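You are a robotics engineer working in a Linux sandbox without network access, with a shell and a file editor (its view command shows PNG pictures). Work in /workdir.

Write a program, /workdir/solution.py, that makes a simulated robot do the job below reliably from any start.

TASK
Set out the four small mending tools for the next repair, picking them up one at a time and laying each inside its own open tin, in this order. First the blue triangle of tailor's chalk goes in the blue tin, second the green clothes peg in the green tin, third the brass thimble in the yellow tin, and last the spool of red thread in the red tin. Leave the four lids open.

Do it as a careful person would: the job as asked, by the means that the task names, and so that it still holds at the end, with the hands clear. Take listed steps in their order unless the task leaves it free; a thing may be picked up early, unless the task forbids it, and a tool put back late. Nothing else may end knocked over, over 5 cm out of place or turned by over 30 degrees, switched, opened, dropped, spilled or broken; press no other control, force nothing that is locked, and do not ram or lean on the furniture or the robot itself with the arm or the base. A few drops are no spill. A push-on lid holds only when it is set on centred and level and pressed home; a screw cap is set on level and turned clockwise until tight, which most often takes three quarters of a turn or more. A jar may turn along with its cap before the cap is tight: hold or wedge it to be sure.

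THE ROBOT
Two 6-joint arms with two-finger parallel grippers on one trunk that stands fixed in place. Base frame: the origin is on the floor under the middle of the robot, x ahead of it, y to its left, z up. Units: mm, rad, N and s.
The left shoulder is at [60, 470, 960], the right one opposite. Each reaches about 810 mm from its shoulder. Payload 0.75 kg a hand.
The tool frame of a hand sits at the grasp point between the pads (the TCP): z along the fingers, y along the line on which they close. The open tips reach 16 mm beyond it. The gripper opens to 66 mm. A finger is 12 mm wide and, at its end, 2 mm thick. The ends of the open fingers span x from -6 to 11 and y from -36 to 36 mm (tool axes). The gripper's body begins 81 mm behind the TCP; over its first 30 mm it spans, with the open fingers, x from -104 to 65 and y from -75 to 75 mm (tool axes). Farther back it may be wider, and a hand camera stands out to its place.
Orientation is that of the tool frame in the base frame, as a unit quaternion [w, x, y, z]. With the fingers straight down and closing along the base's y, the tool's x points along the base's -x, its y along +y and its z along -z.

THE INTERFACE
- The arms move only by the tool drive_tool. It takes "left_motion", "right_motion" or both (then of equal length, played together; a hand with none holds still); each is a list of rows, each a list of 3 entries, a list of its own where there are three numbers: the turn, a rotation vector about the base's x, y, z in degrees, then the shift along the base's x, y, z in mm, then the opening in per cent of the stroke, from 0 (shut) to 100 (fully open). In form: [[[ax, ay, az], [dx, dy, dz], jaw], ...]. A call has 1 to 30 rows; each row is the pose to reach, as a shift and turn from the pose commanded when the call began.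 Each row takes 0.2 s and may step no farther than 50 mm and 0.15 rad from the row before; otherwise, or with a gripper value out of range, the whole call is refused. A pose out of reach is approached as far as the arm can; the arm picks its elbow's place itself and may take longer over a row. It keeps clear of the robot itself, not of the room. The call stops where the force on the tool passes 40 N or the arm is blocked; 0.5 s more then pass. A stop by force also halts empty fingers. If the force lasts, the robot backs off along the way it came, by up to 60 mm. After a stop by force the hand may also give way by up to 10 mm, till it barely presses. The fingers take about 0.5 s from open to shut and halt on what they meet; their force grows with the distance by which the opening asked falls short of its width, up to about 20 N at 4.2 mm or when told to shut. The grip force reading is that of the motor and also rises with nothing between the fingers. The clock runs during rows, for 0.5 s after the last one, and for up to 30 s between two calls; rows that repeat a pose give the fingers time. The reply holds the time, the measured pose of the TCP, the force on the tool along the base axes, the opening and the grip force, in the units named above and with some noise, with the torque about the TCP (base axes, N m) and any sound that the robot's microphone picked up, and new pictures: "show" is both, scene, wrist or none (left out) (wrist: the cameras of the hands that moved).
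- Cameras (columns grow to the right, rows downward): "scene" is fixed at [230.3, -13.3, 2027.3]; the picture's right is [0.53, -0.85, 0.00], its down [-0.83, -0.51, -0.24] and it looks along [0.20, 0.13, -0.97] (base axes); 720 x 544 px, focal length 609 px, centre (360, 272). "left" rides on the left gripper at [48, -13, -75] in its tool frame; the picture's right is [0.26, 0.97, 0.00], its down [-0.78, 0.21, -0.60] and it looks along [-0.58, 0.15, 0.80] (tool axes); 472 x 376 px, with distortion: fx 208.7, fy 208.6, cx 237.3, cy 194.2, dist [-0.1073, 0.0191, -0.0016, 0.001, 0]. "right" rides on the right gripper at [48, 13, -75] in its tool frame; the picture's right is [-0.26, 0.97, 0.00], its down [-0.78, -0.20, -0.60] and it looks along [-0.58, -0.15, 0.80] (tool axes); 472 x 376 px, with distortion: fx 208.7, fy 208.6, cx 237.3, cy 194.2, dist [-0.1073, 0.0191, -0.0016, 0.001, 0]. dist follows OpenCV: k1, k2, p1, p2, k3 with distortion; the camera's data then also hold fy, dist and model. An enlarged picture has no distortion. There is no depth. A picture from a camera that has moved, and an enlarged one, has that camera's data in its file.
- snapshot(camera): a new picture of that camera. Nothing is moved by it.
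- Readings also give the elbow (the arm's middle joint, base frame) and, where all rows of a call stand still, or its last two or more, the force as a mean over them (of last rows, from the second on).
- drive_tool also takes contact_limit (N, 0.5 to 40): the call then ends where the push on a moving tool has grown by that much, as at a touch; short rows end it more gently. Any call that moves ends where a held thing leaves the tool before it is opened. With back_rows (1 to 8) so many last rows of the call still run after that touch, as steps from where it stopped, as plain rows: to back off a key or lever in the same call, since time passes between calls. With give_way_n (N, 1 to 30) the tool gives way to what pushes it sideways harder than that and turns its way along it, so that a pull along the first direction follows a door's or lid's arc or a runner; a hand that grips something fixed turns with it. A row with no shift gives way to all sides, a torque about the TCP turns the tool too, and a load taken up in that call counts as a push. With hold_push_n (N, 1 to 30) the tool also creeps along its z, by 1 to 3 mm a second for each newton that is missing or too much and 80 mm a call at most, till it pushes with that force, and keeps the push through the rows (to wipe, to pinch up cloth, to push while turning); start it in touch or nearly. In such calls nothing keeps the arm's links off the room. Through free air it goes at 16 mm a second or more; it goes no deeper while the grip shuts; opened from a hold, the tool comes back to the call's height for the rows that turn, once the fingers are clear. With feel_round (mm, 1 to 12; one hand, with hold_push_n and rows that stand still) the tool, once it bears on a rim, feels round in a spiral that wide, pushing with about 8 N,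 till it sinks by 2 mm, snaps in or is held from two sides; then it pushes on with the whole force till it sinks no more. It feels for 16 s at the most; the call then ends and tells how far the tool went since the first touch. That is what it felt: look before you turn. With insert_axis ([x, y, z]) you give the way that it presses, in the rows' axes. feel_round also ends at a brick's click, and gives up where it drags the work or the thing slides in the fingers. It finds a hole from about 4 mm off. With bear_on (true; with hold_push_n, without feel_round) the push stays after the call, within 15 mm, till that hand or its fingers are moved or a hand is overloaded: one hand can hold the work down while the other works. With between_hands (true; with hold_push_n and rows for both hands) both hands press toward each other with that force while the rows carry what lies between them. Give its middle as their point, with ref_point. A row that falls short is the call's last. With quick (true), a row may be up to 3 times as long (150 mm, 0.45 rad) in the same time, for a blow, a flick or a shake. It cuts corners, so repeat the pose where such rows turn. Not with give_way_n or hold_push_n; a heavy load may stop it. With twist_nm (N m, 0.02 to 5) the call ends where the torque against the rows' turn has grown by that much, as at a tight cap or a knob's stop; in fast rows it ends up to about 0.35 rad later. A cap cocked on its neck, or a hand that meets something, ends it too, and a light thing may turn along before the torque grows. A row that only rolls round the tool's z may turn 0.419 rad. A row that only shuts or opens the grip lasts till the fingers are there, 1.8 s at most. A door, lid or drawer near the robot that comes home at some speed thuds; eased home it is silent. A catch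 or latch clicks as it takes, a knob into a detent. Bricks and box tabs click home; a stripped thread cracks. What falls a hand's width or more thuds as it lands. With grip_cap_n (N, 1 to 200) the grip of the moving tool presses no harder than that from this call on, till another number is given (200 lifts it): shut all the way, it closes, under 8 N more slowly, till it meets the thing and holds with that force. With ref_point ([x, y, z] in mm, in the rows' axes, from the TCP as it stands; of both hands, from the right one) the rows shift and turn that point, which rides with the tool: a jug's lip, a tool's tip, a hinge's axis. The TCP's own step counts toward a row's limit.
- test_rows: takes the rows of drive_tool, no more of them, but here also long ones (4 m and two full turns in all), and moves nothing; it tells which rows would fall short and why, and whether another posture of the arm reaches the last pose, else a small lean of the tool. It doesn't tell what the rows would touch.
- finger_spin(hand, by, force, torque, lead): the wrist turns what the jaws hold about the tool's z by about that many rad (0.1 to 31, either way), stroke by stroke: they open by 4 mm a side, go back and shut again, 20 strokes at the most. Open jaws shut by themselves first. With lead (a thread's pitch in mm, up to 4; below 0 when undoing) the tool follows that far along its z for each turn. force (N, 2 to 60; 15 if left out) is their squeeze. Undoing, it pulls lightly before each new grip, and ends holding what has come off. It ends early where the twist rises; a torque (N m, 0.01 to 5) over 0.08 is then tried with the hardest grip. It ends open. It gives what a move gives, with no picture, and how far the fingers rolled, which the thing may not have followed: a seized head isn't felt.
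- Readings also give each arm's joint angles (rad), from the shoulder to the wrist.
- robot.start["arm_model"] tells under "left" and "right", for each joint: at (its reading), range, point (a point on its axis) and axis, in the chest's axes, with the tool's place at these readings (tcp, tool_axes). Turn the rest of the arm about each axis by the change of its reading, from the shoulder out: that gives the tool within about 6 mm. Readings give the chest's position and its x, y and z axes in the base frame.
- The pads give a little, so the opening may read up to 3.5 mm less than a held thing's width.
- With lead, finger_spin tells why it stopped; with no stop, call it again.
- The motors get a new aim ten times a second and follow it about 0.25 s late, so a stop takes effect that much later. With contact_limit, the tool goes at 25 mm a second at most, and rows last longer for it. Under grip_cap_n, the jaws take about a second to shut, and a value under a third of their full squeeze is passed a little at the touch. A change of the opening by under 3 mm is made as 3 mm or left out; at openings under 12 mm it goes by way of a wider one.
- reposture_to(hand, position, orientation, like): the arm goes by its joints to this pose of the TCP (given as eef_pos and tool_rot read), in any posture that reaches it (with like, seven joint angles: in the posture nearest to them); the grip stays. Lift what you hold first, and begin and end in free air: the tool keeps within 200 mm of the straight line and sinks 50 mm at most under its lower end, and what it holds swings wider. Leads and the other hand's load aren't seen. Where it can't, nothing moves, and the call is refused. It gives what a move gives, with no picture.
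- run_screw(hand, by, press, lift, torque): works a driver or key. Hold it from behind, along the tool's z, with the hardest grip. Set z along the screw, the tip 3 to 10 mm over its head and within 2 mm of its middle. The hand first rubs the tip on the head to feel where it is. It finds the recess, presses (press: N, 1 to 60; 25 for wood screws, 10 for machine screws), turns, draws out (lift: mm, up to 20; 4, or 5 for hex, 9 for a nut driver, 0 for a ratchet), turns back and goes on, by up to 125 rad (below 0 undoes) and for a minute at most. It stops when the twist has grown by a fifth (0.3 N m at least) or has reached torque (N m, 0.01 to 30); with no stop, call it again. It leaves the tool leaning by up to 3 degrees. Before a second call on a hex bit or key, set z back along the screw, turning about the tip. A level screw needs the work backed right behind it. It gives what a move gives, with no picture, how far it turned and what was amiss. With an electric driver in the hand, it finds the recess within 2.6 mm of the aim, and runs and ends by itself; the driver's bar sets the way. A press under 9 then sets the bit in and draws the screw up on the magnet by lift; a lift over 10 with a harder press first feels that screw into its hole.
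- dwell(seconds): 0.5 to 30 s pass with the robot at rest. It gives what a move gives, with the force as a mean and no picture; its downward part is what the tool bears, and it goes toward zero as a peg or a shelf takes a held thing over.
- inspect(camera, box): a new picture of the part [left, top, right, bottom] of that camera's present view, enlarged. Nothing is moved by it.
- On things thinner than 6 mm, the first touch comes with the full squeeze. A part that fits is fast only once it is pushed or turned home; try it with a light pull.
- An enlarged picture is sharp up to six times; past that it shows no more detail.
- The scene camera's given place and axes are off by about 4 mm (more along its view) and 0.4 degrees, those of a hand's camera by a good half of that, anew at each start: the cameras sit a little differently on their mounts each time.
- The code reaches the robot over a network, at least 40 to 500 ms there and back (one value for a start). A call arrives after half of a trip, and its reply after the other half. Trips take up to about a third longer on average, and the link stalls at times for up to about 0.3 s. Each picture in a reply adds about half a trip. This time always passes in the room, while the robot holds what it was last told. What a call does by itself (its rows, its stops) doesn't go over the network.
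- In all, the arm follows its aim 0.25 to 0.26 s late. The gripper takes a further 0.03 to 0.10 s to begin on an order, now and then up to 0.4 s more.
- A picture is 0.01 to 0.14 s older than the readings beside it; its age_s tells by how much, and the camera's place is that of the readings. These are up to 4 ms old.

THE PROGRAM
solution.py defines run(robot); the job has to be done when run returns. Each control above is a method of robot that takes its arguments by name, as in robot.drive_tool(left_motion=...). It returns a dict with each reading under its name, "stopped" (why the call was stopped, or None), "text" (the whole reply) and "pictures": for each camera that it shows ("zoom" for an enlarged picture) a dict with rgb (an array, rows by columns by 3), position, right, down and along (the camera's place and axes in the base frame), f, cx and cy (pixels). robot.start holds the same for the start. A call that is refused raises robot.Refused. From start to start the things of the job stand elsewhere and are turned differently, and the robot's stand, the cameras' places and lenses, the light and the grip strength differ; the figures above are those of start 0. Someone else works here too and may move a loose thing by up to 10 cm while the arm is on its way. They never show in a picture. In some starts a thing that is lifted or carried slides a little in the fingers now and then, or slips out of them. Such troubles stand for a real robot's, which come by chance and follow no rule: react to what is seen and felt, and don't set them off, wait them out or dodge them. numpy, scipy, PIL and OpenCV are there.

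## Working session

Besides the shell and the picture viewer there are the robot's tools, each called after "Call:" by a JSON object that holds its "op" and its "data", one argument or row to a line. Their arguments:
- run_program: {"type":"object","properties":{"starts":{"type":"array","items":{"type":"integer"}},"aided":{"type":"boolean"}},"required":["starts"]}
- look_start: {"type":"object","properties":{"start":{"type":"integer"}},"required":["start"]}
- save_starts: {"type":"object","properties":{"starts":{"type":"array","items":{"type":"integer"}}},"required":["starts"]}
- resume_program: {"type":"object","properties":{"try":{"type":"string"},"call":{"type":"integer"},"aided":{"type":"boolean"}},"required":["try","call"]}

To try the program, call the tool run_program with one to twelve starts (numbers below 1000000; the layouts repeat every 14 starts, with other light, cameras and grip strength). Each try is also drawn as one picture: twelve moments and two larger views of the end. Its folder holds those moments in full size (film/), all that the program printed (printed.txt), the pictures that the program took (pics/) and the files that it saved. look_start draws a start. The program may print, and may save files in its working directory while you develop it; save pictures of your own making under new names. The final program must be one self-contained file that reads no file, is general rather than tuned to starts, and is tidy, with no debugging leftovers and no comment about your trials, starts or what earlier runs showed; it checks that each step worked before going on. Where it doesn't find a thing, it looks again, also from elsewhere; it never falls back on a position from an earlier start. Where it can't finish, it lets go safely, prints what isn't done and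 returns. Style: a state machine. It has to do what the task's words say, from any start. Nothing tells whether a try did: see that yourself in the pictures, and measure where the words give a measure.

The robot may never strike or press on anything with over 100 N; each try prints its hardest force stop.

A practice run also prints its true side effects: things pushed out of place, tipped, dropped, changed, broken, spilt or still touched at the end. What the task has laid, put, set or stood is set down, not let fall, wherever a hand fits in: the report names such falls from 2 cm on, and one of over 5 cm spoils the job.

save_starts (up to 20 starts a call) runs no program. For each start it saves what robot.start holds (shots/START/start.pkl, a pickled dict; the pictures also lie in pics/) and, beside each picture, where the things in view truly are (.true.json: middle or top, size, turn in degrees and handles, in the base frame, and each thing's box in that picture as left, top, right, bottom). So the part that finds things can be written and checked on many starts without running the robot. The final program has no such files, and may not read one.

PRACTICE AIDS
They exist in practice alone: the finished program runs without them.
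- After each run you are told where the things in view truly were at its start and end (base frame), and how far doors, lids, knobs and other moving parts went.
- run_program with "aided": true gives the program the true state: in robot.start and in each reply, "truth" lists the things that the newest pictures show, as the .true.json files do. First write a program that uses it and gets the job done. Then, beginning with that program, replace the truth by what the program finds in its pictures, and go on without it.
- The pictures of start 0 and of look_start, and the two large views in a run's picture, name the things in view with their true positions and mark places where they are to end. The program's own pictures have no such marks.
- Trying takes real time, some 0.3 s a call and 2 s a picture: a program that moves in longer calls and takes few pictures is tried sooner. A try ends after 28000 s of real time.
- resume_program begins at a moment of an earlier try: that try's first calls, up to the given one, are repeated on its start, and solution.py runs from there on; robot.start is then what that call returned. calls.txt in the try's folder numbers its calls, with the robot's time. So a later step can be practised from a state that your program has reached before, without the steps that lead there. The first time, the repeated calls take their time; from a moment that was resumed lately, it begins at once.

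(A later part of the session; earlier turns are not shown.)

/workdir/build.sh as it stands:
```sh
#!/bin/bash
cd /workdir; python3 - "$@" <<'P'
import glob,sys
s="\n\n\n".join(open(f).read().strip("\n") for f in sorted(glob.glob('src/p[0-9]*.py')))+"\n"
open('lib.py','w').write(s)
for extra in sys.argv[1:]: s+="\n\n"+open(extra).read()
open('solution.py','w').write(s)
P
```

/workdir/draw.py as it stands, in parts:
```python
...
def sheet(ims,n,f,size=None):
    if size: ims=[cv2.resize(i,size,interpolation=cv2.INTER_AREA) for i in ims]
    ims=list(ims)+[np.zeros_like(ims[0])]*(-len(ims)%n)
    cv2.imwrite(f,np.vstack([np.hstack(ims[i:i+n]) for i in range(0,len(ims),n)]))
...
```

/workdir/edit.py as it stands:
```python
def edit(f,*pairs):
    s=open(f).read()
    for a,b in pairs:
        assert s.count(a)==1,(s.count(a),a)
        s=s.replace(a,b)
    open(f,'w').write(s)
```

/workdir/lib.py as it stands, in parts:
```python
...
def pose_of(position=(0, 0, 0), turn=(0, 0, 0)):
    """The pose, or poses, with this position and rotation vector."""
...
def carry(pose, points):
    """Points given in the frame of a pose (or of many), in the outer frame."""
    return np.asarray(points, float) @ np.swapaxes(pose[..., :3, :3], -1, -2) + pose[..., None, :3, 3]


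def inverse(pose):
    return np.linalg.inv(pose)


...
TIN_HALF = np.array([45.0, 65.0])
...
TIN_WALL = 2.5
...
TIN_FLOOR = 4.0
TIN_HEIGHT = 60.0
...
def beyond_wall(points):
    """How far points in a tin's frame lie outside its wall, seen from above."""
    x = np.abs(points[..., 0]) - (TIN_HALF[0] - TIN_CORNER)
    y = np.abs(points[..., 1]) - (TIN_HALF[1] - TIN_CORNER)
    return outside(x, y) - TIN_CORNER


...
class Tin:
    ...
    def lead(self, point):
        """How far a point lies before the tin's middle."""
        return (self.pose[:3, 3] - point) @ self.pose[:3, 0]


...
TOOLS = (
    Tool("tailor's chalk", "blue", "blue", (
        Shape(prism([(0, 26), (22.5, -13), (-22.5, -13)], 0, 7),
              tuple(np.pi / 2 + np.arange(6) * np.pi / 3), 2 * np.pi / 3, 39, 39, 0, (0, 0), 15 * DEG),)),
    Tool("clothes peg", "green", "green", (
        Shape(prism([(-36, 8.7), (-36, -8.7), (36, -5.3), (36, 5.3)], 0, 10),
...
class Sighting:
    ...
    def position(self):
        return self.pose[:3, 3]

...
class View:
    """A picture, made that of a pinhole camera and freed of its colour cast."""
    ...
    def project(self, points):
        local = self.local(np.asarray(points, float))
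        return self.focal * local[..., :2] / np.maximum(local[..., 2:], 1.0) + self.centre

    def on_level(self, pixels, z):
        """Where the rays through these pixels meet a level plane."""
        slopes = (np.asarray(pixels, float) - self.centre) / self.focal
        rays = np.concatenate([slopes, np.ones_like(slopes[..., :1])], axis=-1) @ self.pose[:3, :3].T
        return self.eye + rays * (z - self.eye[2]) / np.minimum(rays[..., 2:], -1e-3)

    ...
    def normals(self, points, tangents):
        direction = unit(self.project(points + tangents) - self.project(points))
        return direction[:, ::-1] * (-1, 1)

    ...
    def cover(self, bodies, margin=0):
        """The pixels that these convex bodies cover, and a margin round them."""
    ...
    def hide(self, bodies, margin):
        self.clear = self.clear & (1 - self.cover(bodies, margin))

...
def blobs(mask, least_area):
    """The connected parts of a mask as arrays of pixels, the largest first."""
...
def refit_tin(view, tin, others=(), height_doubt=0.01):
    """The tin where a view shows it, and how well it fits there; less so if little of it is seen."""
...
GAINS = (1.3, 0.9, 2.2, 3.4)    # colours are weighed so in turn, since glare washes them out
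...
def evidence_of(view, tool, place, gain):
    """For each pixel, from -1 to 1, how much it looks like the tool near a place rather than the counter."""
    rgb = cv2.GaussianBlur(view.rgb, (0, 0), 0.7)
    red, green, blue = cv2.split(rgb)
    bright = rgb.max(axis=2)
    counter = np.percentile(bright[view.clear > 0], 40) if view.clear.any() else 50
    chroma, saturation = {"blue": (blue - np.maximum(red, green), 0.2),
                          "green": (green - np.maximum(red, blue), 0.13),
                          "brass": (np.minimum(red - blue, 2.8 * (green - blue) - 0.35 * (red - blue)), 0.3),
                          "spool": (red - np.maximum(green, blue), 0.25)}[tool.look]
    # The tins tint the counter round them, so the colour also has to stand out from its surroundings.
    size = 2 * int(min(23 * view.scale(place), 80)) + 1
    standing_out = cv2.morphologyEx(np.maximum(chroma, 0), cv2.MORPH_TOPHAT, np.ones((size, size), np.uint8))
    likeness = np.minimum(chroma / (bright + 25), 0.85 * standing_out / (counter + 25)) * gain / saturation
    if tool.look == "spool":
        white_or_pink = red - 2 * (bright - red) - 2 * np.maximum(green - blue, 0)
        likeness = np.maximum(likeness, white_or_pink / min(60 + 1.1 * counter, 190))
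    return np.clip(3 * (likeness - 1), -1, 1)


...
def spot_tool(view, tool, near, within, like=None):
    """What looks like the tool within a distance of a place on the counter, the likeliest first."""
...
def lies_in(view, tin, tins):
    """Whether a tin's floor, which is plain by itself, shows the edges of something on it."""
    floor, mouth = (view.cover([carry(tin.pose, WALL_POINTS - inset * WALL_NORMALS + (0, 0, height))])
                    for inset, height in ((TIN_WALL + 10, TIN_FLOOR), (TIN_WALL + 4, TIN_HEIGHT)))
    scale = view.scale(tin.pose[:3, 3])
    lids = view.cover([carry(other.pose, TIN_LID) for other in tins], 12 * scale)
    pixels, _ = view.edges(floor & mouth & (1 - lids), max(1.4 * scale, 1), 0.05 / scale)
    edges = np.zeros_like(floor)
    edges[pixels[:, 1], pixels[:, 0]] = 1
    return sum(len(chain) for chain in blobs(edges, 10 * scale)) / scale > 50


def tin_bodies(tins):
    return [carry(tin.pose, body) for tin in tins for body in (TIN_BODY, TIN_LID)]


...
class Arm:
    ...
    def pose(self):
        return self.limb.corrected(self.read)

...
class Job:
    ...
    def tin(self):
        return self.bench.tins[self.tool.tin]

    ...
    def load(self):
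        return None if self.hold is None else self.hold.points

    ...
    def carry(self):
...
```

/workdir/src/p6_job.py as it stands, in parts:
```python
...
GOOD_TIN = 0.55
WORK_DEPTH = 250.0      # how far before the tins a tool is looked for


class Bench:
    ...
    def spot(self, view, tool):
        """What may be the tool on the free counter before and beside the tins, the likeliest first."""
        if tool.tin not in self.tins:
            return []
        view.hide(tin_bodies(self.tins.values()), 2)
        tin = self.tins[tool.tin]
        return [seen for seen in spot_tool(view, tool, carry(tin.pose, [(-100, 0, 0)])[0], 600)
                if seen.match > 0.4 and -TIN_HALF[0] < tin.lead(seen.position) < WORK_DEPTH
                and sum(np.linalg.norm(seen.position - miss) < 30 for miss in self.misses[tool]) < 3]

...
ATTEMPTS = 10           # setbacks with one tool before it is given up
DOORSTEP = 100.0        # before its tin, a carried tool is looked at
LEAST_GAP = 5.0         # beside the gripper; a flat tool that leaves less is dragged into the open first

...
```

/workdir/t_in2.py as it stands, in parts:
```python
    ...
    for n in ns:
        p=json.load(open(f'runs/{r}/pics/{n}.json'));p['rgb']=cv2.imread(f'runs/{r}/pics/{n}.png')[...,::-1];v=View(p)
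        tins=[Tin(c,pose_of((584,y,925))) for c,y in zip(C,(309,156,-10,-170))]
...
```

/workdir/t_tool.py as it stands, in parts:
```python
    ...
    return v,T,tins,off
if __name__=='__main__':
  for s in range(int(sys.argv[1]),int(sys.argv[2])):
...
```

View /workdir/v/sheet.png

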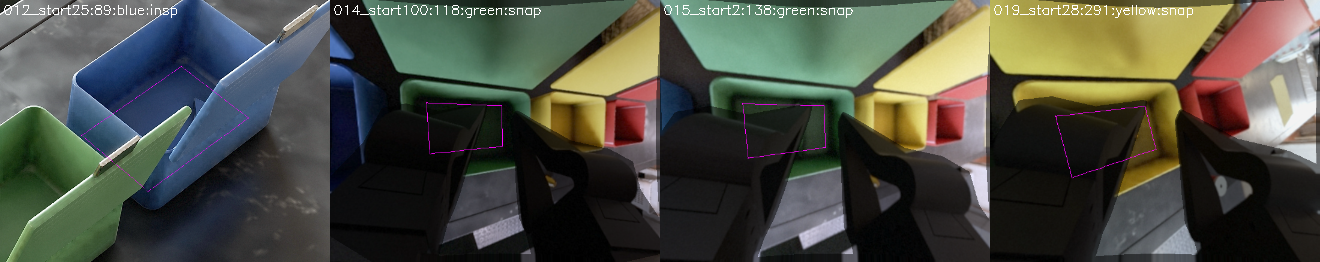

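```bash
cd /workdir && rm v/inset.pkl; python3 - <<'E'
from edit import edit
edit('src/p3_tools.py',
('''                    for inset, height in ((TIN_WALL + 10, TIN_FLOOR), (TIN_WALL + 4, TIN_HEIGHT)))
''','''                    for inset, height in ((TIN_WALL + 3, TIN_FLOOR), (TIN_WALL + 4, TIN_HEIGHT)))
'''),
('''    pixels, _ = view.edges(floor & mouth & (1 - lids), max(1.4 * scale, 1), 0.05 / scale)
    edges = np.zeros_like(floor)
    edges[pixels[:, 1], pixels[:, 0]] = 1
    return sum(len(chain) for chain in blobs(edges, 10 * scale)) / scale > 50
''','''    pixels, normals = view.edges(floor & mouth & (1 - lids), max(1.4 * scale, 1), 0.05 / scale)
    # What runs along the foot of the wall is the tin's own edge.
    here, onward = (carry(inverse(tin.pose), view.on_level(ends, tin.pose[2, 3] + TIN_FLOOR))
                    for ends in (pixels, pixels + normals[:, ::-1] * (1, -1)))
    crossing = np.abs(beyond_wall(onward) - beyond_wall(here)) > 0.6 * np.linalg.norm(onward - here, axis=1)
    columns, rows = pixels[crossing | (beyond_wall(here) < -TIN_WALL - 10)].T
    edges = np.zeros_like(floor)
    edges[rows, columns] = 1
    return sum(len(chain) for chain in blobs(edges, 10 * scale)) / scale > 40
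'''))
E
./build.sh; cat t_reg.py; cat > t_edge.py <<'E'
from lib import *
import json
def V(r,n):
    p=json.load(open(f'runs/{r}/pics/{n}.json'));p['rgb']=cv2.imread(f'runs/{r}/pics/{n}.png')[...,::-1];return View(p)
if __name__=='__main__':
  v=V('021_start213','219_scene');tins=[refit_tin(v,Tin(c,pose_of((435,y,925))))[0] for c,y in zip(('blue','green','yellow','red'),(258,94,-56,-220))]
  v.hide(tin_bodies(tins),2);near=np.array([335,-220,925.])
  for s in spot_tool(v,TOOLS[3],near,600): print(s.position.round(),TOOLS[3].shapes.index(s.shape),round(s.match,2))
  x,y=v.project(near).astype(int);w=np.s_[max(y-110,0):y+40,max(x-70,0):x+190]
  e=evidence_of(v,TOOLS[3],near,1.3);print(np.percentile(v.rgb.max(axis=2)[v.clear>0],40))
  cv2.imwrite('v/sheet.png',cv2.resize(np.hstack([v.rgb[w][...,::-1],np.dstack([(e[w]+1)*127]*3)]).astype(np.uint8),None,fx=2.5,fy=2.5,interpolation=cv2.INTER_CUBIC))
E
python3 t_edge.py
```

```text
# t_reg.py MODULE RUNPREFIX.. : match of each shape in all recorded views of unheld tools -> v/reg_MODULE.pkl
import sys,pickle,glob,importlib
sys.path.insert(0,'v')
L=importlib.import_module(sys.argv[1]);globals().update(vars(L) | {'__name__':'x'})
from ov import loadrun,pic
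out={}
for r in sys.argv[2:]:
  for d in sorted(glob.glob(f'runs/{r}*')):
    log,notes=loadrun(d[5:])
    for m in sorted({x[0] for x in notes if x[1]=='tool'}):
        if log[m][0]=='snapshot' and log[m][1]['camera']=='scene': continue
        N=[x for x in notes if x[0]==m]
        if any(x[1]=='edges' for x in N): continue
        _,_,pose,b=[x for x in N if x[1]=='tool'][-1]
        k={6:0,8:1,64:2,32:3}[len(b[0])];tool=TOOLS[k]
        v=View(pic(log,m));v.pose=pose
        for x in N:
            if x[1] in('fingers','tins'): v.hide(x[3],2 if x[1]=='fingers' else 4)
        if log[m][0]=='inspect':
            T=[x for x in notes if x[1]=='tins'];v.hide(min(T,key=lambda x:abs(x[0]-m))[3],4)
        c=b[0].mean(0);res=[]
        for sh in tool.shapes:
            s=fit_tool(v,Tool(tool.name,tool.look,tool.tin,(sh,)),v.project(c),b[0][:,2].min());res.append((s.match,s.position))
        out[d[5:],m,log[m][0],k]=res
pickle.dump(out,open(f'v/reg_{sys.argv[1]}.pkl','wb'))
[261.  76. 925.] 0 0.74
[-179. -208.  925.] 1 0.78
53.39785
```

View /workdir/v/sheet.png

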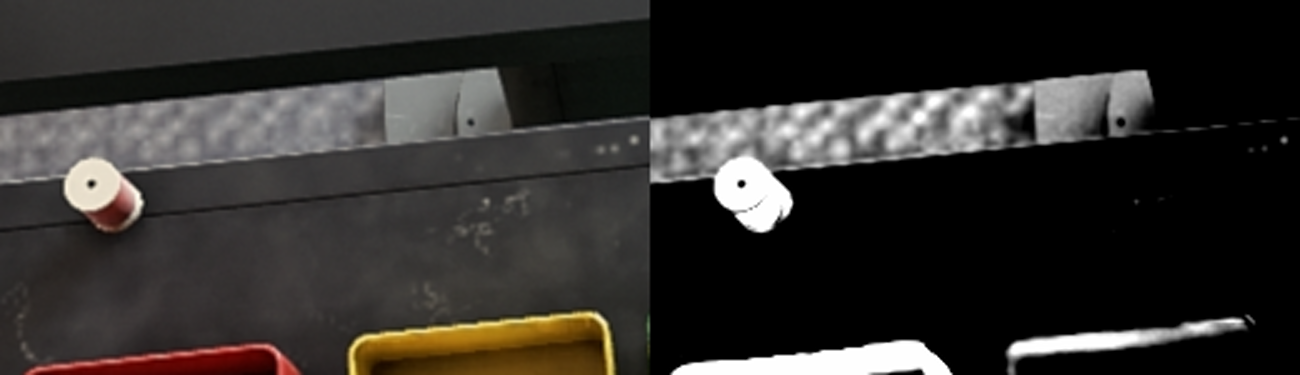

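```bash
cd /workdir && cp lib.py v/lib_a.py && python3 - <<'E'
from edit import edit
edit('src/p3_tools.py',
('''        likeness = np.maximum(likeness, white_or_pink / min(60 + 1.1 * counter, 190))
''','''        least_white = min((60 + 1.1 * counter) * max(GAINS[0] / gain, 1), 190)
        likeness = np.maximum(likeness, white_or_pink / least_white)
'''))
E
./build.sh; cp lib.py v/lib_b.py; python3 t_edge.py; cat t_cmp.py; cat t_loc.py; sed -i 's/k={6:0,8:1,64:2,32:3}\[len(b\[0\])\];tool=TOOLS\[k\]/k={6:0,8:1,64:2,32:3}[len(b[0])];tool=TOOLS[k]\n        if os.environ.get("K") and k!=int(os.environ["K"]): continue/; s/^import sys,pickle,glob,importlib/import sys,pickle,glob,importlib,os/' t_reg.py; (K=3 timeout 500 python3 t_reg.py lib_a 013 014 019 & K=3 timeout 500 python3 t_reg.py lib_b 013 014 019; wait); python3 - <<'E'
import pickle,numpy as np
a,b=(pickle.load(open(f'/workdir/v/reg_lib_{x}.pkl','rb')) for x in 'ab')
print(len(a))
for k in a:
    ma,mb=[x[0] for x in a[k]],[x[0] for x in b[k]];i=int(np.argmax(ma));j=int(np.argmax(mb))
    if i!=j or abs(ma[i]-mb[j])>.02 or np.linalg.norm(a[k][i][1]-b[k][j][1])>1: print(k,np.round(ma,2),np.round(mb,2),(b[k][j][1]-a[k][i][1]).round(1))
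E
```

```text
[ 291. -254.  925.] 0 0.85
[261.  76. 925.] 0 0.74
[-179. -208.  925.] 1 0.78
53.39785
import pickle,numpy as np
A=pickle.load(open('v/reg_lib_old.pkl','rb'));B=pickle.load(open('v/reg_lib.pkl','rb'))
for k in range(4):
  for kind in('inspect','snapshot'):
    K=[x for x in A if x[3]==k and x[2]==kind]
    a=np.array([A[x][0][0] for x in K]);b=np.array([B[x][0][0] for x in K])
    sh=np.array([np.linalg.norm(A[x][0][1]-B[x][0][1]) for x in K])
    print(k,kind,len(K),'old',np.percentile(a,[0,5,25,50]).round(2),'new',np.percentile(b,[0,5,25,50]).round(2),'shift',np.percentile(sh,[50,95,100]).round(1))
    for x in K:
        if B[x][0][0]<.7 or B[x][0][0]<A[x][0][0]-.06 or (k>1 and B[x][1][0]>B[x][0][0]+.0):
            print('    ',x[0][4:],x[1],[round(float(r[0]),2) for r in A[x]],[round(float(r[0]),2) for r in B[x]])
# Bench.survey + spot on the saved starts
from util import load,truth
from draw import *
import sys,time
NM=['tailors chalk','clothes peg','thimble','thread spool']
class R:
    def __init__(s,st): s.start=st
    def snapshot(s,camera): return s.start
for s in map(int,sys.argv[1:]):
    st=load(s);T=truth(s);b=Bench(R(st));t0=time.process_time();b.survey();t1=time.process_time();o=[]
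    offs=[t.pose[:3,3]-T[c+' hinged tin']['centre']+[0,0,30] for c,t in b.tins.items() if c+' hinged tin' in T]
    off=np.median(offs,axis=0)
    for k,tool in enumerate(TOOLS):
        if tool.tin not in b.tins: o.append('NO TIN');continue
        S=b.spot(b.view,tool)
        if NM[k] not in T: o.append('hidden %s'%[round(a.match,2) for a in S]);continue
        if not S: o.append('NONE');continue
        a=S[0];e=np.linalg.norm((a.position-off-T[NM[k]]['centre'])[:2])
        o.append('%s%.0f s%d %.0f(%.0f)'%('BAD ' if e>12 else '',e,tool.shapes.index(a.shape),100*a.match,100*S[1].match if len(S)>1 else 0))
    print(s,'lv%.0f sp%.0f'%(b.level,np.abs(np.array(offs)-off).max()),' | '.join(o),'%.0f+%.0fs'%(t1-t0,time.process_time()-t1),flush=True)
194
('019_start24', 345, 'inspect', 3) [0.6  0.86] [0.62 0.82] [ 0. -0.  0.]
('019_start24', 364, 'snapshot', 3) [0.68 0.91] [0.68 0.88] [ 0.2 -0.2  0. ]
```

```bash
cd /workdir; cat > t_dust.py <<'E'
from t_edge import *
import glob,os
tins0=[Tin(c,pose_of((584,y,925))) for c,y in zip(('blue','green','yellow','red'),(309,156,-10,-170))]
for f in sorted(glob.glob('runs/021_start224/pics/*.png')):
    n=os.path.basename(f)[:-4]
    if not(226<int(n[:3])<358 and n[4:] in('left','right')): continue
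    v=V('021_start224',n);v.clear&=1-v.cover([carry(v.pose@inverse(pose_of()),[(0,0,0)])],0)
    v.hide(tin_bodies(tins0),8);near=np.array([484,-10,925.])
    S=[s for s in spot_tool(v,TOOLS[2],near,700) if s.match>.4 and -45<tins0[2].lead(s.position)<250]
    if S: print(n,[(s.position[:2].round().tolist(),round(np.linalg.norm(s.position-near)),round(float(s.match),2)) for s in S])
E
python3 t_dust.py
```

```text
235_left [([524.0, 54.0], 75, 0.65)]
237_left [([341.0, -201.0], 239, 0.53), ([374.0, 91.0], 149, 0.43)]
242_right [([380.0, -691.0], 688, 0.73), ([379.0, -690.0], 688, 0.7), ([386.0, -581.0], 580, 0.5)]
244_right [([475.0, -707.0], 697, 0.67), ([507.0, -470.0], 461, 0.43), ([373.0, -560.0], 561, 0.4)]
246_right [([368.0, -608.0], 609, 0.78), ([367.0, -573.0], 575, 0.66)]
258_right [([606.0, -93.0], 147, 0.96)]
269_left [([524.0, 52.0], 74, 0.85)]
271_left [([375.0, 91.0], 149, 0.54)]
273_left [([352.0, -138.0], 184, 0.64), ([352.0, -138.0], 184, 0.64), ([457.0, 26.0], 45, 0.51), ([381.0, 104.0], 154, 0.55)]
276_right [([380.0, -695.0], 693, 0.71), ([383.0, -580.0], 579, 0.6), ([377.0, -698.0], 696, 0.61)]
278_right [([470.0, -703.0], 693, 0.8), ([502.0, -472.0], 463, 0.43), ([373.0, -561.0], 562, 0.43)]
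281_right [([464.0, -699.0], 690, 0.83), ([392.0, -714.0], 710, 0.45)]
287_right [([392.0, -644.0], 640, 0.85)]
298_right [([427.0, 447.0], 461, 0.59)]
309_left [([359.0, -243.0], 265, 0.53)]
312_right [([389.0, -590.0], 587, 0.58)]
315_right [([470.0, -703.0], 694, 0.86), ([373.0, -561.0], 562, 0.49), ([505.0, -473.0], 463, 0.41)]
317_right [([464.0, -699.0], 690, 0.83)]
323_right [([463.0, -700.0], 690, 0.8)]
334_right [([423.0, 209.0], 227, 0.66), ([512.0, 171.0], 184, 0.58), ([422.0, 212.0], 230, 0.57), ([514.0, 124.0], 138, 0.5), ([514.0, 124.0], 138, 0.5)]
348_right [([376.0, -539.0], 540, 0.6), ([373.0, -695.0], 694, 0.59)]
350_right [([379.0, -578.0], 577, 0.61), ([379.0, -578.0], 577, 0.6)]
352_right [([376.0, -712.0], 710, 0.6), ([374.0, -563.0], 564, 0.49), ([374.0, -599.0], 599, 0.46)]
```

```bash
cd /workdir && python3 - <<'E'
from edit import edit
edit('src/p6_job.py',
('''        """What may be the tool on the free counter before and beside the tins, the likeliest first."""
''','''        """What may be the tool on the free counter, the likeliest first. What lies far off has to match well."""
'''),
('''        return [seen for seen in spot_tool(view, tool, carry(tin.pose, [(-100, 0, 0)])[0], 600)
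                if seen.match > 0.4 and -TIN_HALF[0] < tin.lead(seen.position) < WORK_DEPTH
''','''        doorstep = carry(tin.pose, [(-DOORSTEP, 0, 0)])[0]
        return [seen for seen in spot_tool(view, tool, doorstep, 600)
                if seen.match > max(0.4, np.linalg.norm(seen.position - doorstep) / 700)
                and -TIN_HALF[0] < tin.lead(seen.position) < WORK_DEPTH
'''),
('''WORK_DEPTH = 250.0      # how far before the tins a tool is looked for
''','''WORK_DEPTH = 250.0      # how far before the tins a tool is looked for
DOORSTEP = 100.0        # this far before a tin there is room to handle a tool
'''),
('''DOORSTEP = 100.0        # before its tin, a carried tool is looked at
''',''))
E
./build.sh; (timeout 560 python3 t_loc.py $(seq 0 2 59) > v/loc_a.txt & timeout 560 python3 t_loc.py $(seq 1 2 59) > v/loc_b.txt; wait); cat v/loc_a.txt v/loc_b.txt | wc -l; grep -h 'BAD\|NONE\|NO TIN\|s1' v/loc_a.txt v/loc_b.txt
```

```text
60
2 lv933 sp2 7 s0 89(0) | 7 s0 86(0) | 2 s1 86(0) | 2 s0 95(0) 7+1s
8 lv930 sp1 6 s0 90(0) | 3 s0 88(0) | 2 s1 89(45) | 1 s0 94(0) 7+1s
14 lv926 sp2 7 s0 90(0) | 4 s0 89(0) | 1 s1 79(0) | 1 s0 90(0) 6+2s
42 lv924 sp2 9 s0 89(0) | 4 s0 89(0) | 0 s1 85(0) | 1 s0 93(61) 6+2s
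56 lv925 sp3 2 s0 85(0) | 3 s0 88(0) | 3 s1 87(0) | 2 s0 89(0) 7+2s
7 lv924 sp1 9 s0 88(0) | 3 s0 87(0) | 1 s0 86(0) | BAD 270 s0 70(63) 7+4s
9 lv930 sp0 1 s0 71(54) | NO TIN | BAD 83 s1 89(84) | NO TIN 7+2s
17 lv919 sp0 7 s0 89(0) | 6 s0 86(0) | 1 s1 85(0) | 0 s0 94(0) 6+2s
21 lv919 sp1 6 s0 91(0) | BAD 19 s0 74(77) | 2 s1 82(0) | 2 s0 95(42) 7+3s
23 lv930 sp1 7 s0 88(0) | 2 s0 92(0) | 4 s0 91(0) | NO TIN 8+1s
37 lv932 sp1 9 s0 85(0) | NO TIN | 2 s0 87(78) | 1 s0 96(63) 8+2s
39 lv934 sp2 11 s0 90(0) | 6 s0 86(0) | 2 s1 88(49) | 1 s0 91(63) 7+2s
51 lv927 sp1 7 s0 94(0) | 5 s0 85(0) | 2 s1 84(0) | 3 s0 90(0) 6+2s
55 lv920 sp1 7 s0 94(0) | 3 s0 93(0) | 2 s1 83(0) | 2 s0 94(63) 6+1s
57 lv928 sp1 8 s0 90(0) | 5 s0 86(0) | 3 s1 87(71) | 2 s0 93(0) 6+2s
```

```bash
cd /workdir && cp solution.py v/sol_022.py; tail -5 solution.py
```

```text
        return State.END


def run(robot):
    Job(robot).run()
```

Call:
{"op": "run_program", "data": {
  "starts": [238,225,226,227,228,229,230,231,232,233,234,235]
}}

```text
start 238: the program ran to its end; ended at 301 s after 261 calls; force stops 0; side effects: none; picture: runs/022_start238/film.png
truly, at the start (base frame, mm): tailors chalk middle [451.0, 352.0, 928.0], turned -160.0 degrees; blue hinged tin top [585.0, 310.0, 929.0], turned -90.0 degrees; clothes peg middle [479.0, 140.0, 930.0], turned -90.0 degrees; green hinged tin top [585.0, 150.0, 929.0], turned -90.0 degrees; thimble middle [452.0, -13.0, 935.0], turned -34.0 degrees; yellow hinged tin top [585.0, -10.0, 929.0], turned -90.0 degrees; thread spool middle [475.0, -130.0, 947.0], turned -90.0 degrees; red hinged tin top [585.0, -170.0, 929.0], turned -90.0 degrees; peg leg ag middle [471.0, 143.0, 930.0], turned to -0.0 degrees (shut 0.0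, open 17.0); red hinged tin middle [585.0, -170.0, 955.0], turned -90.0 degrees; yellow hinged tin middle [585.0, -10.0, 955.0], turned -90.0 degrees; green hinged tin middle [585.0, 150.0, 955.0], turned -90.0 degrees; red hinged tin lid middle [647.0, -170.0, 1031.0], turned to 105.0 degrees (shut 0.0, open 105.0); yellow hinged tin lid middle [647.0, -10.0, 1031.0], turned to 105.0 degrees (shut 0.0, open 105.0); green hinged tin lid middle [647.0, 150.0, 1031.0], turned to 105.0 degrees (shut 0.0, open 105.0); blue hinged tin middle [585.0, 310.0, 955.0], turned -90.0 degrees
truly, at the end (base frame, mm): tailors chalk middle [585.0, 309.0, 932.0], turned 124.0 degrees; blue hinged tin top [586.0, 306.0, 929.0], turned -90.0 degrees; clothes peg middle [584.0, 151.0, 934.0], turned 178.0 degrees; green hinged tin top [583.0, 156.0, 929.0], turned -90.0 degrees; thimble middle [594.0, 41.0, 937.0], turned 8.0 degrees; yellow hinged tin top [584.0, -10.0, 929.0], turned -90.0 degrees; thread spool middle [594.0, -168.0, 951.0], turned -101.0 degrees; red hinged tin top [584.0, -171.0, 929.0], turned -90.0 degrees; yellow duster middle [582.0, -762.0, 926.0], its own corners [[464.0, -681.0, 926.0], [499.0, -875.0, 926.0], [695.0, -840.0, 926.0], [659.0, -646.0, 926.0]], 100% lying open
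truly, parts that move: peg leg ag turns from 0 (shut) to 17 (open) degrees: -0 at the start, -0 to -0 on the way, -0 at the end; red hinged tin lid turns from 0 (shut) to 105 (open) degrees: 105 at the start, 105 to 105 on the way, 105 at the end; yellow hinged tin lid turns from 0 (shut) to 105 (open) degrees: 105 at the start, 105 to 105 on the way, 105 at the end; green hinged tin lid turns from 0 (shut) to 105 (open) degrees: 105 at the start, 105 to 105 on the way, 105 at the end; blue hinged tin lid turns from 0 (shut) to 105 (open) degrees: 105 at the start, 105 to 105 on the way, 105 at the end; cells drawer slides from 0 (shut) to 460 (open) mm: 0 at the start, 0 to 0 on the way, 0 at the end; peg leg cj turns from 0 (shut) to 17 (open) degrees: -0 at the start, -0 to -0 on the way, -0 at the end; peg leg cm turns from 0 (shut) to 17 (open) degrees: -0 at the start, -0 to -0 on the way, -0 at the end

start 225: the program ran to its end; ended at 346 s after 268 calls; force stops 0; side effects: none; picture: runs/022_start225/film.png
truly, at the start (base frame, mm): tailors chalk middle [377.0, 45.0, 928.0], turned 148.0 degrees; blue hinged tin top [485.0, 110.0, 929.0], turned -90.0 degrees; clothes peg middle [388.0, -55.0, 930.0], turned 44.0 degrees; green hinged tin top [485.0, -50.0, 929.0], turned -90.0 degrees; thimble middle [375.0, -200.0, 935.0], turned -90.0 degrees; yellow hinged tin top [485.0, -210.0, 929.0], turned -90.0 degrees; thread spool middle [375.0, -330.0, 947.0], turned -90.0 degrees; red hinged tin top [485.0, -370.0, 929.0], turned -90.0 degrees; rechargeable cell middle [411.0, 541.0, 932.0], turned -96.0 degrees; yellow hinged tin lid middle [547.0, -210.0, 1031.0], turned to 105.0 degrees (shut 0.0, open 105.0); rechargeable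 cell middle [462.0, 541.0, 932.0], turned -89.0 degrees; peg leg ag middle [392.0, -63.0, 930.0], turned to -0.0 degrees (shut 0.0, open 17.0); yellow hinged tin middle [485.0, -210.0, 955.0], turned -90.0 degrees; green hinged tin lid middle [547.0, -50.0, 1031.0], turned to 105.0 degrees (shut 0.0, open 105.0); green hinged tin middle [485.0, -50.0, 955.0], turned -90.0 degrees; red hinged tin lid middle [547.0, -370.0, 1031.0], turned to 105.0 degrees (shut 0.0, open 105.0)
truly, at the end (base frame, mm): tailors chalk middle [485.0, 103.0, 932.0], turned 122.0 degrees; blue hinged tin top [486.0, 107.0, 929.0], turned -90.0 degrees; clothes peg middle [480.0, -63.0, 934.0], turned -178.0 degrees; green hinged tin top [483.0, -51.0, 929.0], turned -90.0 degrees; thimble middle [499.0, -214.0, 939.0], turned -77.0 degrees; yellow hinged tin top [486.0, -206.0, 929.0], turned -90.0 degrees; thread spool middle [489.0, -373.0, 951.0], turned -77.0 degrees; red hinged tin top [485.0, -370.0, 929.0], turned -90.0 degrees; red hinged tin lid middle [547.0, -370.0, 1031.0], turned to 105.0 degrees (shut 0.0, open 105.0); red hinged tin middle [485.0, -370.0, 955.0], turned -90.0 degrees
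truly, parts that move: yellow hinged tin lid turns from 0 (shut) to 105 (open) degrees: 105 at the start, 105 to 105 on the way, 105 at the end; peg leg ag turns from 0 (shut) to 17 (open) degrees: -0 at the start, -0 to -0 on the way, -0 at the end; green hinged tin lid turns from 0 (shut) to 105 (open) degrees: 105 at the start, 105 to 105 on the way, 105 at the end; red hinged tin lid turns from 0 (shut) to 105 (open) degrees: 105 at the start, 105 to 105 on the way, 105 at the end; peg leg cm turns from 0 (shut) to 17 (open) degrees: -0 at the start, -0 to -0 on the way, -0 at the end; blue hinged tin lid turns from 0 (shut) to 105 (open) degrees: 105 at the start, 105 to 105 on the way, 105 at the end; peg leg cj turns from 0 (shut) to 17 (open) degrees: -0 at the start, -0 to -0 on the way, -0 at the end; peg leg ck turns from 0 (shut) to 17 (open) degrees: -0 at the start, -0 to -0 on the way, -0 at the end
GRIP: the tool is not where it was seen

start 226: the program ran to its end; ended at 344 s after 280 calls; force stops 0; side effects: none; picture: runs/022_start226/film.png
truly, at the start (base frame, mm): tailors chalk middle [401.0, 179.0, 928.0], turned 148.0 degrees; blue hinged tin top [535.0, 160.0, 929.0], turned -90.0 degrees; clothes peg middle [439.0, -3.0, 930.0], turned 82.0 degrees; green hinged tin top [535.0, 0.0, 929.0], turned -90.0 degrees; thimble middle [425.0, -150.0, 935.0], turned -90.0 degrees; yellow hinged tin top [535.0, -160.0, 929.0], turned -90.0 degrees; thread spool middle [425.0, -280.0, 947.0], turned -90.0 degrees; red hinged tin top [535.0, -320.0, 929.0], turned -90.0 degrees; rechargeable cell middle [461.0, 591.0, 932.0], turned -96.0 degrees; yellow hinged tin middle [535.0, -160.0, 955.0], turned -90.0 degrees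; yellow hinged tin lid middle [597.0, -160.0, 1031.0], turned to 105.0 degrees (shut 0.0, open 105.0); rechargeable cell middle [512.0, 591.0, 932.0], turned -89.0 degrees; peg leg ag middle [447.0, -8.0, 930.0], turned to -0.0 degrees (shut 0.0, open 17.0); red hinged tin middle [535.0, -320.0, 955.0], turned -90.0 degrees; red hinged tin lid middle [597.0, -320.0, 1031.0], turned to 105.0 degrees (shut 0.0, open 105.0); green hinged tin middle [535.0, 0.0, 955.0], turned -90.0 degrees
truly, at the end (base frame, mm): tailors chalk middle [537.0, 159.0, 932.0], turned 121.0 degrees; blue hinged tin top [535.0, 160.0, 929.0], turned -90.0 degrees; clothes peg middle [534.0, -4.0, 934.0], turned 167.0 degrees; green hinged tin top [533.0, 1.0, 929.0], turned -90.0 degrees; thimble middle [552.0, -162.0, 939.0], turned -79.0 degrees; yellow hinged tin top [535.0, -157.0, 929.0], turned -90.0 degrees; thread spool middle [542.0, -321.0, 951.0], turned -100.0 degrees; red hinged tin top [535.0, -320.0, 929.0], turned -90.0 degrees; red hinged tin middle [535.0, -320.0, 955.0], turned -90.0 degrees; red hinged tin lid middle [597.0, -320.0, 1031.0], turned to 105.0 degrees (shut 0.0, open 105.0)
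truly, parts that move: yellow hinged tin lid turns from 0 (shut) to 105 (open) degrees: 105 at the start, 105 to 105 on the way, 105 at the end; peg leg ag turns from 0 (shut) to 17 (open) degrees: -0 at the start, -0 to -0 on the way, -0 at the end; red hinged tin lid turns from 0 (shut) to 105 (open) degrees: 105 at the start, 105 to 105 on the way, 105 at the end; blue hinged tin lid turns from 0 (shut) to 105 (open) degrees: 105 at the start, 105 to 105 on the way, 105 at the end; green hinged tin lid turns from 0 (shut) to 105 (open) degrees: 105 at the start, 105 to 105 on the way, 105 at the end; cells drawer slides from 0 (shut) to 460 (open) mm: 0 at the start, 0 to 0 on the way, 0 at the end; peg leg cj turns from 0 (shut) to 17 (open) degrees: -0 at the start, -0 to -0 on the way, -0 at the end; peg leg cm turns from 0 (shut) to 17 (open) degrees: -0 at the start, -0 to -0 on the way, -0 at the end
APPROACH: the tool is not where it was seen

start 227: the program ran to its end; ended at 270 s after 242 calls; force stops 0; side effects: none; picture: runs/022_start227/film.png
truly, at the start (base frame, mm): tailors chalk middle [295.0, 253.0, 928.0], turned 160.0 degrees; blue hinged tin top [435.0, 260.0, 929.0], turned -90.0 degrees; clothes peg middle [306.0, 90.0, 930.0], turned -173.0 degrees; green hinged tin top [435.0, 100.0, 929.0], turned -90.0 degrees; thimble middle [325.0, -50.0, 935.0], turned -90.0 degrees; yellow hinged tin top [435.0, -60.0, 929.0], turned -90.0 degrees; thread spool middle [325.0, -180.0, 947.0], turned -90.0 degrees; red hinged tin top [435.0, -220.0, 929.0], turned -90.0 degrees; peg leg ag middle [307.0, 98.0, 930.0], turned to -0.0 degrees (shut 0.0, open 17.0); green hinged tin lid middle [497.0, 100.0, 1031.0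], turned to 105.0 degrees (shut 0.0, open 105.0); green hinged tin middle [435.0, 100.0, 955.0], turned -90.0 degrees; blue hinged tin lid middle [497.0, 260.0, 1031.0], turned to 105.0 degrees (shut 0.0, open 105.0); blue hinged tin middle [435.0, 260.0, 955.0], turned -90.0 degrees; yellow hinged tin lid middle [497.0, -60.0, 1031.0], turned to 105.0 degrees (shut 0.0, open 105.0); yellow hinged tin middle [435.0, -60.0, 955.0], turned -90.0 degrees; red hinged tin lid middle [497.0, -220.0, 1031.0], turned to 105.0 degrees (shut 0.0, open 105.0)
truly, at the end (base frame, mm): tailors chalk middle [437.0, 258.0, 932.0], turned 124.0 degrees; blue hinged tin top [436.0, 256.0, 929.0], turned -90.0 degrees; clothes peg middle [440.0, 92.0, 934.0], turned -176.0 degrees; green hinged tin top [436.0, 94.0, 929.0], turned -90.0 degrees; thimble middle [449.0, -63.0, 939.0], turned -104.0 degrees; yellow hinged tin top [436.0, -57.0, 929.0], turned -90.0 degrees; thread spool middle [441.0, -220.0, 951.0], turned -79.0 degrees; red hinged tin top [435.0, -220.0, 929.0], turned -90.0 degrees; rechargeable cell middle [361.0, 691.0, 932.0], turned -96.0 degrees; rechargeable cell middle [411.0, 691.0, 932.0], turned -89.0 degrees; yellow duster middle [433.0, -811.0, 926.0], its own corners [[314.0, -731.0, 926.0], [349.0, -925.0, 926.0], [545.0, -890.0, 926.0], [510.0, -696.0, 926.0]], 100% lying open; blue hinged tin lid middle [498.0, 257.0, 1031.0], turned to 105.0 degrees (shut 0.0, open 105.0); measuring jug middle [610.0, -687.0, 983.0], turned -120.0 degrees; card laundry ticket middle [560.0, 410.0, 925.0], turned -90.0 degrees; blue hinged tin middle [436.0, 256.0, 955.0], turned -90.0 degrees; red hinged tin lid middle [497.0, -220.0, 1031.0], turned to 105.0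 degrees (shut 0.0, open 105.0)
truly, parts that move: peg leg ag turns from 0 (shut) to 17 (open) degrees: -0 at the start, -0 to -0 on the way, -0 at the end; green hinged tin lid turns from 0 (shut) to 105 (open) degrees: 105 at the start, 105 to 105 on the way, 105 at the end; blue hinged tin lid turns from 0 (shut) to 105 (open) degrees: 105 at the start, 105 to 105 on the way, 105 at the end; yellow hinged tin lid turns from 0 (shut) to 105 (open) degrees: 105 at the start, 105 to 105 on the way, 105 at the end; red hinged tin lid turns from 0 (shut) to 105 (open) degrees: 105 at the start, 105 to 105 on the way, 105 at the end

start 228: the program ran to its end; ended at 357 s after 241 calls; force stops 0; side effects: none; picture: runs/022_start228/film.png
truly, at the start (base frame, mm): tailors chalk middle [322.0, 177.0, 928.0], turned -76.0 degrees; blue hinged tin top [435.0, 260.0, 929.0], turned -90.0 degrees; clothes peg middle [314.0, 92.0, 930.0], turned -155.0 degrees; green hinged tin top [435.0, 100.0, 929.0], turned -90.0 degrees; thimble middle [325.0, -50.0, 935.0], turned -90.0 degrees; yellow hinged tin top [435.0, -60.0, 929.0], turned -90.0 degrees; thread spool middle [325.0, -180.0, 947.0], turned -90.0 degrees; red hinged tin top [435.0, -220.0, 929.0], turned -90.0 degrees; peg leg ag middle [313.0, 101.0, 930.0], turned to -0.0 degrees (shut 0.0, open 17.0); yellow hinged tin lid middle [497.0, -60.0, 1031.0], turned to 105.0 degrees (shut 0.0, open 105.0); green hinged tin lid middle [497.0, 100.0, 1031.0], turned to 105.0 degrees (shut 0.0, open 105.0); yellow hinged tin middle [435.0, -60.0, 955.0], turned -90.0 degrees; green hinged tin middle [435.0, 100.0, 955.0], turned -90.0 degrees; red hinged tin lid middle [497.0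, -220.0, 1031.0], turned to 105.0 degrees (shut 0.0, open 105.0); red hinged tin middle [435.0, -220.0, 955.0], turned -90.0 degrees; blue hinged tin lid middle [497.0, 260.0, 1031.0], turned to 105.0 degrees (shut 0.0, open 105.0)
truly, at the end (base frame, mm): tailors chalk middle [450.0, 260.0, 932.0], turned -116.0 degrees; blue hinged tin top [435.0, 259.0, 929.0], turned -90.0 degrees; clothes peg middle [436.0, 93.0, 934.0], turned -178.0 degrees; green hinged tin top [435.0, 94.0, 929.0], turned -90.0 degrees; thimble middle [447.0, -66.0, 939.0], turned -84.0 degrees; yellow hinged tin top [436.0, -57.0, 929.0], turned -90.0 degrees; thread spool middle [442.0, -221.0, 951.0], turned -104.0 degrees; red hinged tin top [435.0, -220.0, 929.0], turned -90.0 degrees; yellow duster middle [432.0, -812.0, 926.0], its own corners [[314.0, -731.0, 926.0], [349.0, -925.0, 926.0], [545.0, -890.0, 926.0], [509.0, -696.0, 926.0]], 100% lying open; blue hinged tin lid middle [497.0, 259.0, 1031.0], turned to 105.0 degrees (shut 0.0, open 105.0); measuring jug middle [610.0, -687.0, 983.0], turned -120.0 degrees; card laundry ticket middle [560.0, 410.0, 925.0], turned -90.0 degrees; blue hinged tin middle [435.0, 259.0, 955.0], turned -90.0 degrees; red hinged tin lid middle [497.0, -220.0, 1031.0], turned to 105.0 degrees (shut 0.0, open 105.0); detergent cup middle [650.0, -530.0, 958.0], turned -90.0 degrees; red hinged tin middle [435.0, -220.0, 955.0], turned -90.0 degrees
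truly, parts that move: peg leg ag turns from 0 (shut) to 17 (open) degrees: -0 at the start, -0 to -0 on the way, -0 at the end; yellow hinged tin lid turns from 0 (shut) to 105 (open) degrees: 105 at the start, 105 to 105 on the way, 105 at the end; green hinged tin lid turns from 0 (shut) to 105 (open) degrees: 105 at the start, 105 to 105 on the way, 105 at the end; red hinged tin lid turns from 0 (shut) to 105 (open) degrees: 105 at the start, 105 to 105 on the way, 105 at the end; blue hinged tin lid turns from 0 (shut) to 105 (open) degrees: 105 at the start, 105 to 105 on the way, 105 at the end; peg leg cm turns from 0 (shut) to 17 (open) degrees: -0 at the start, -0 to -0 on the way, -0 at the end; peg leg cj turns from 0 (shut) to 17 (open) degrees: -0 at the start, -0 to -0 on the way, -0 at the end; peg leg cn turns from 0 (shut) to 17 (open) degrees: -0 at the start, -0 to -0 on the way, -0 at the end

start 229: the program ran to its end; ended at 300 s after 248 calls; force stops 0; side effects: none; picture: runs/022_start229/film.png
truly, at the start (base frame, mm): tailors chalk middle [337.0, 298.0, 928.0], turned 133.0 degrees; blue hinged tin top [435.0, 210.0, 929.0], turned -90.0 degrees; clothes peg middle [329.0, 40.0, 930.0], turned -90.0 degrees; green hinged tin top [435.0, 50.0, 929.0], turned -90.0 degrees; thimble middle [325.0, -100.0, 935.0], turned -90.0 degrees; yellow hinged tin top [435.0, -110.0, 929.0], turned -90.0 degrees; thread spool middle [325.0, -230.0, 947.0], turned -90.0 degrees; red hinged tin top [435.0, -270.0, 929.0], turned -90.0 degrees; peg leg ag middle [321.0, 43.0, 930.0], turned to -0.0 degrees (shut 0.0, open 17.0); green hinged tin lid middle [497.0, 50.0, 1031.0], turned to 105.0 degrees (shut 0.0,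 open 105.0); yellow hinged tin lid middle [497.0, -110.0, 1031.0], turned to 105.0 degrees (shut 0.0, open 105.0); green hinged tin middle [435.0, 50.0, 955.0], turned -90.0 degrees; blue hinged tin lid middle [497.0, 210.0, 1031.0], turned to 105.0 degrees (shut 0.0, open 105.0); yellow hinged tin middle [435.0, -110.0, 955.0], turned -90.0 degrees; blue hinged tin middle [435.0, 210.0, 955.0], turned -90.0 degrees; red hinged tin lid middle [497.0, -270.0, 1031.0], turned to 105.0 degrees (shut 0.0, open 105.0)
truly, at the end (base frame, mm): tailors chalk middle [435.0, 209.0, 932.0], turned 123.0 degrees; blue hinged tin top [435.0, 208.0, 929.0], turned -90.0 degrees; clothes peg middle [432.0, 49.0, 934.0], turned -177.0 degrees; green hinged tin top [435.0, 48.0, 929.0], turned -90.0 degrees; thimble middle [450.0, -110.0, 939.0], turned -69.0 degrees; yellow hinged tin top [436.0, -107.0, 929.0], turned -90.0 degrees; thread spool middle [442.0, -271.0, 951.0], turned -79.0 degrees; red hinged tin top [435.0, -270.0, 929.0], turned -90.0 degrees; red hinged tin lid middle [497.0, -270.0, 1031.0], turned to 105.0 degrees (shut 0.0, open 105.0); red hinged tin middle [435.0, -270.0, 955.0], turned -90.0 degrees; measuring jug middle [610.0, -737.0, 983.0], turned -120.0 degrees; card laundry ticket middle [560.0, 360.0, 925.0], turned -90.0 degrees; yellow duster middle [432.0, -862.0, 926.0], its own corners [[314.0, -781.0, 926.0], [349.0, -975.0, 926.0], [545.0, -940.0, 926.0], [509.0, -746.0, 926.0]], 100% lying open; detergent cup middle [650.0, -580.0, 958.0], turned -90.0 degrees; blue hinged tin lid middle [497.0, 208.0, 1031.0], turned to 104.9 degrees (shut 0.0, open 105.0); blue hinged tin middle [435.0, 208.0, 955.0], turned -90.0 degrees
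truly, parts that move: peg leg ag turns from 0 (shut) to 17 (open) degrees: -0 at the start, -0 to -0 on the way, -0 at the end; green hinged tin lid turns from 0 (shut) to 105 (open) degrees: 105 at the start, 105 to 105 on the way, 105 at the end; yellow hinged tin lid turns from 0 (shut) to 105 (open) degrees: 105 at the start, 105 to 105 on the way, 105 at the end; blue hinged tin lid turns from 0 (shut) to 105 (open) degrees: 105 at the start, 104.9 to 105 on the way, 104.9 at the end; red hinged tin lid turns from 0 (shut) to 105 (open) degrees: 105 at the start, 105 to 105 on the way, 105 at the end
GRIP: the tool is not where it was seen

start 230: the program ran to its end; ended at 329 s after 280 calls; force stops 0; side effects: none; picture: runs/022_start230/film.png
truly, at the start (base frame, mm): tailors chalk middle [332.0, 200.0, 928.0], turned -85.0 degrees; blue hinged tin top [435.0, 160.0, 929.0], turned -90.0 degrees; clothes peg middle [342.0, -4.0, 930.0], turned 74.0 degrees; green hinged tin top [435.0, 0.0, 929.0], turned -90.0 degrees; thimble middle [325.0, -150.0, 935.0], turned -90.0 degrees; yellow hinged tin top [435.0, -160.0, 929.0], turned -90.0 degrees; thread spool middle [325.0, -280.0, 947.0], turned -90.0 degrees; red hinged tin top [435.0, -320.0, 929.0], turned -90.0 degrees; yellow hinged tin lid middle [497.0, -160.0, 1031.0], turned to 105.0 degrees (shut 0.0, open 105.0); yellow hinged tin middle [435.0, -160.0, 955.0], turned -90.0 degrees; rechargeable cell middle [361.0, 591.0, 932.0], turned -96.0 degrees; red hinged tin lid middle [497.0, -320.0, 1031.0], turned to 105.0 degrees (shut 0.0, open 105.0); rechargeable cell middle [411.0, 591.0, 932.0], turned -89.0 degrees; red hinged tin middle [435.0, -320.0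, 955.0], turned -90.0 degrees; peg leg ag middle [349.0, -9.0, 930.0], turned to -0.0 degrees (shut 0.0, open 17.0); green hinged tin lid middle [497.0, 0.0, 1031.0], turned to 105.0 degrees (shut 0.0, open 105.0)
truly, at the end (base frame, mm): tailors chalk middle [439.0, 159.0, 932.0], turned -179.0 degrees; blue hinged tin top [435.0, 160.0, 929.0], turned -90.0 degrees; clothes peg middle [430.0, -7.0, 934.0], turned -176.0 degrees; green hinged tin top [432.0, -4.0, 929.0], turned -90.0 degrees; thimble middle [447.0, -164.0, 939.0], turned -99.0 degrees; yellow hinged tin top [435.0, -159.0, 929.0], turned -90.0 degrees; thread spool middle [442.0, -318.0, 951.0], turned -77.0 degrees; red hinged tin top [435.0, -320.0, 929.0], turned -90.0 degrees; rechargeable cell middle [361.0, 591.0, 932.0], turned -96.0 degrees; rechargeable cell middle [411.0, 591.0, 932.0], turned -89.0 degrees; red hinged tin lid middle [497.0, -320.0, 1031.0], turned to 105.0 degrees (shut 0.0, open 105.0); red hinged tin middle [435.0, -320.0, 955.0], turned -90.0 degrees; peg leg cm middle [604.0, -446.0, 936.0], turned to -0.0 degrees (shut 0.0, open 17.0); clothes peg middle [613.0, -448.0, 936.0], turned -87.0 degrees; detergent cup middle [650.0, -630.0, 958.0], turned -90.0 degrees; peg leg cj middle [603.0, -366.0, 936.0], turned to -0.0 degrees (shut 0.0, open 17.0)
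truly, parts that move: yellow hinged tin lid turns from 0 (shut) to 105 (open) degrees: 105 at the start, 104.9 to 105 on the way, 105 at the end; red hinged tin lid turns from 0 (shut) to 105 (open) degrees: 105 at the start, 105 to 105 on the way, 105 at the end; peg leg ag turns from 0 (shut) to 17 (open) degrees: -0 at the start, -0 to -0 on the way, -0 at the end; green hinged tin lid turns from 0 (shut) to 105 (open) degrees: 105 at the start, 105 to 105 on the way, 105 at the end; leak alarm switch turns from 0 (shut) to 36 (open) degrees: -0 at the start, -0 to -0 on the way, -0 at the end; peg leg cm turns from 0 (shut) to 17 (open) degrees: -0 at the start, -0 to -0 on the way, -0 at the end; blue hinged tin lid turns from 0 (shut) to 105 (open) degrees: 105 at the start, 105 to 105 on the way, 105 at the end; peg leg cj turns from 0 (shut) to 17 (open) degrees: -0 at the start, -0 to -0 on the way, -0 at the end
CARRY: stopped in row 4 (left hand): the held thing left the tool; the commanded pose is now the measured one

start 231: the program ran to its end; ended at 319 s after 277 calls; force stops 0; side effects: none; picture: runs/022_start231/film.png
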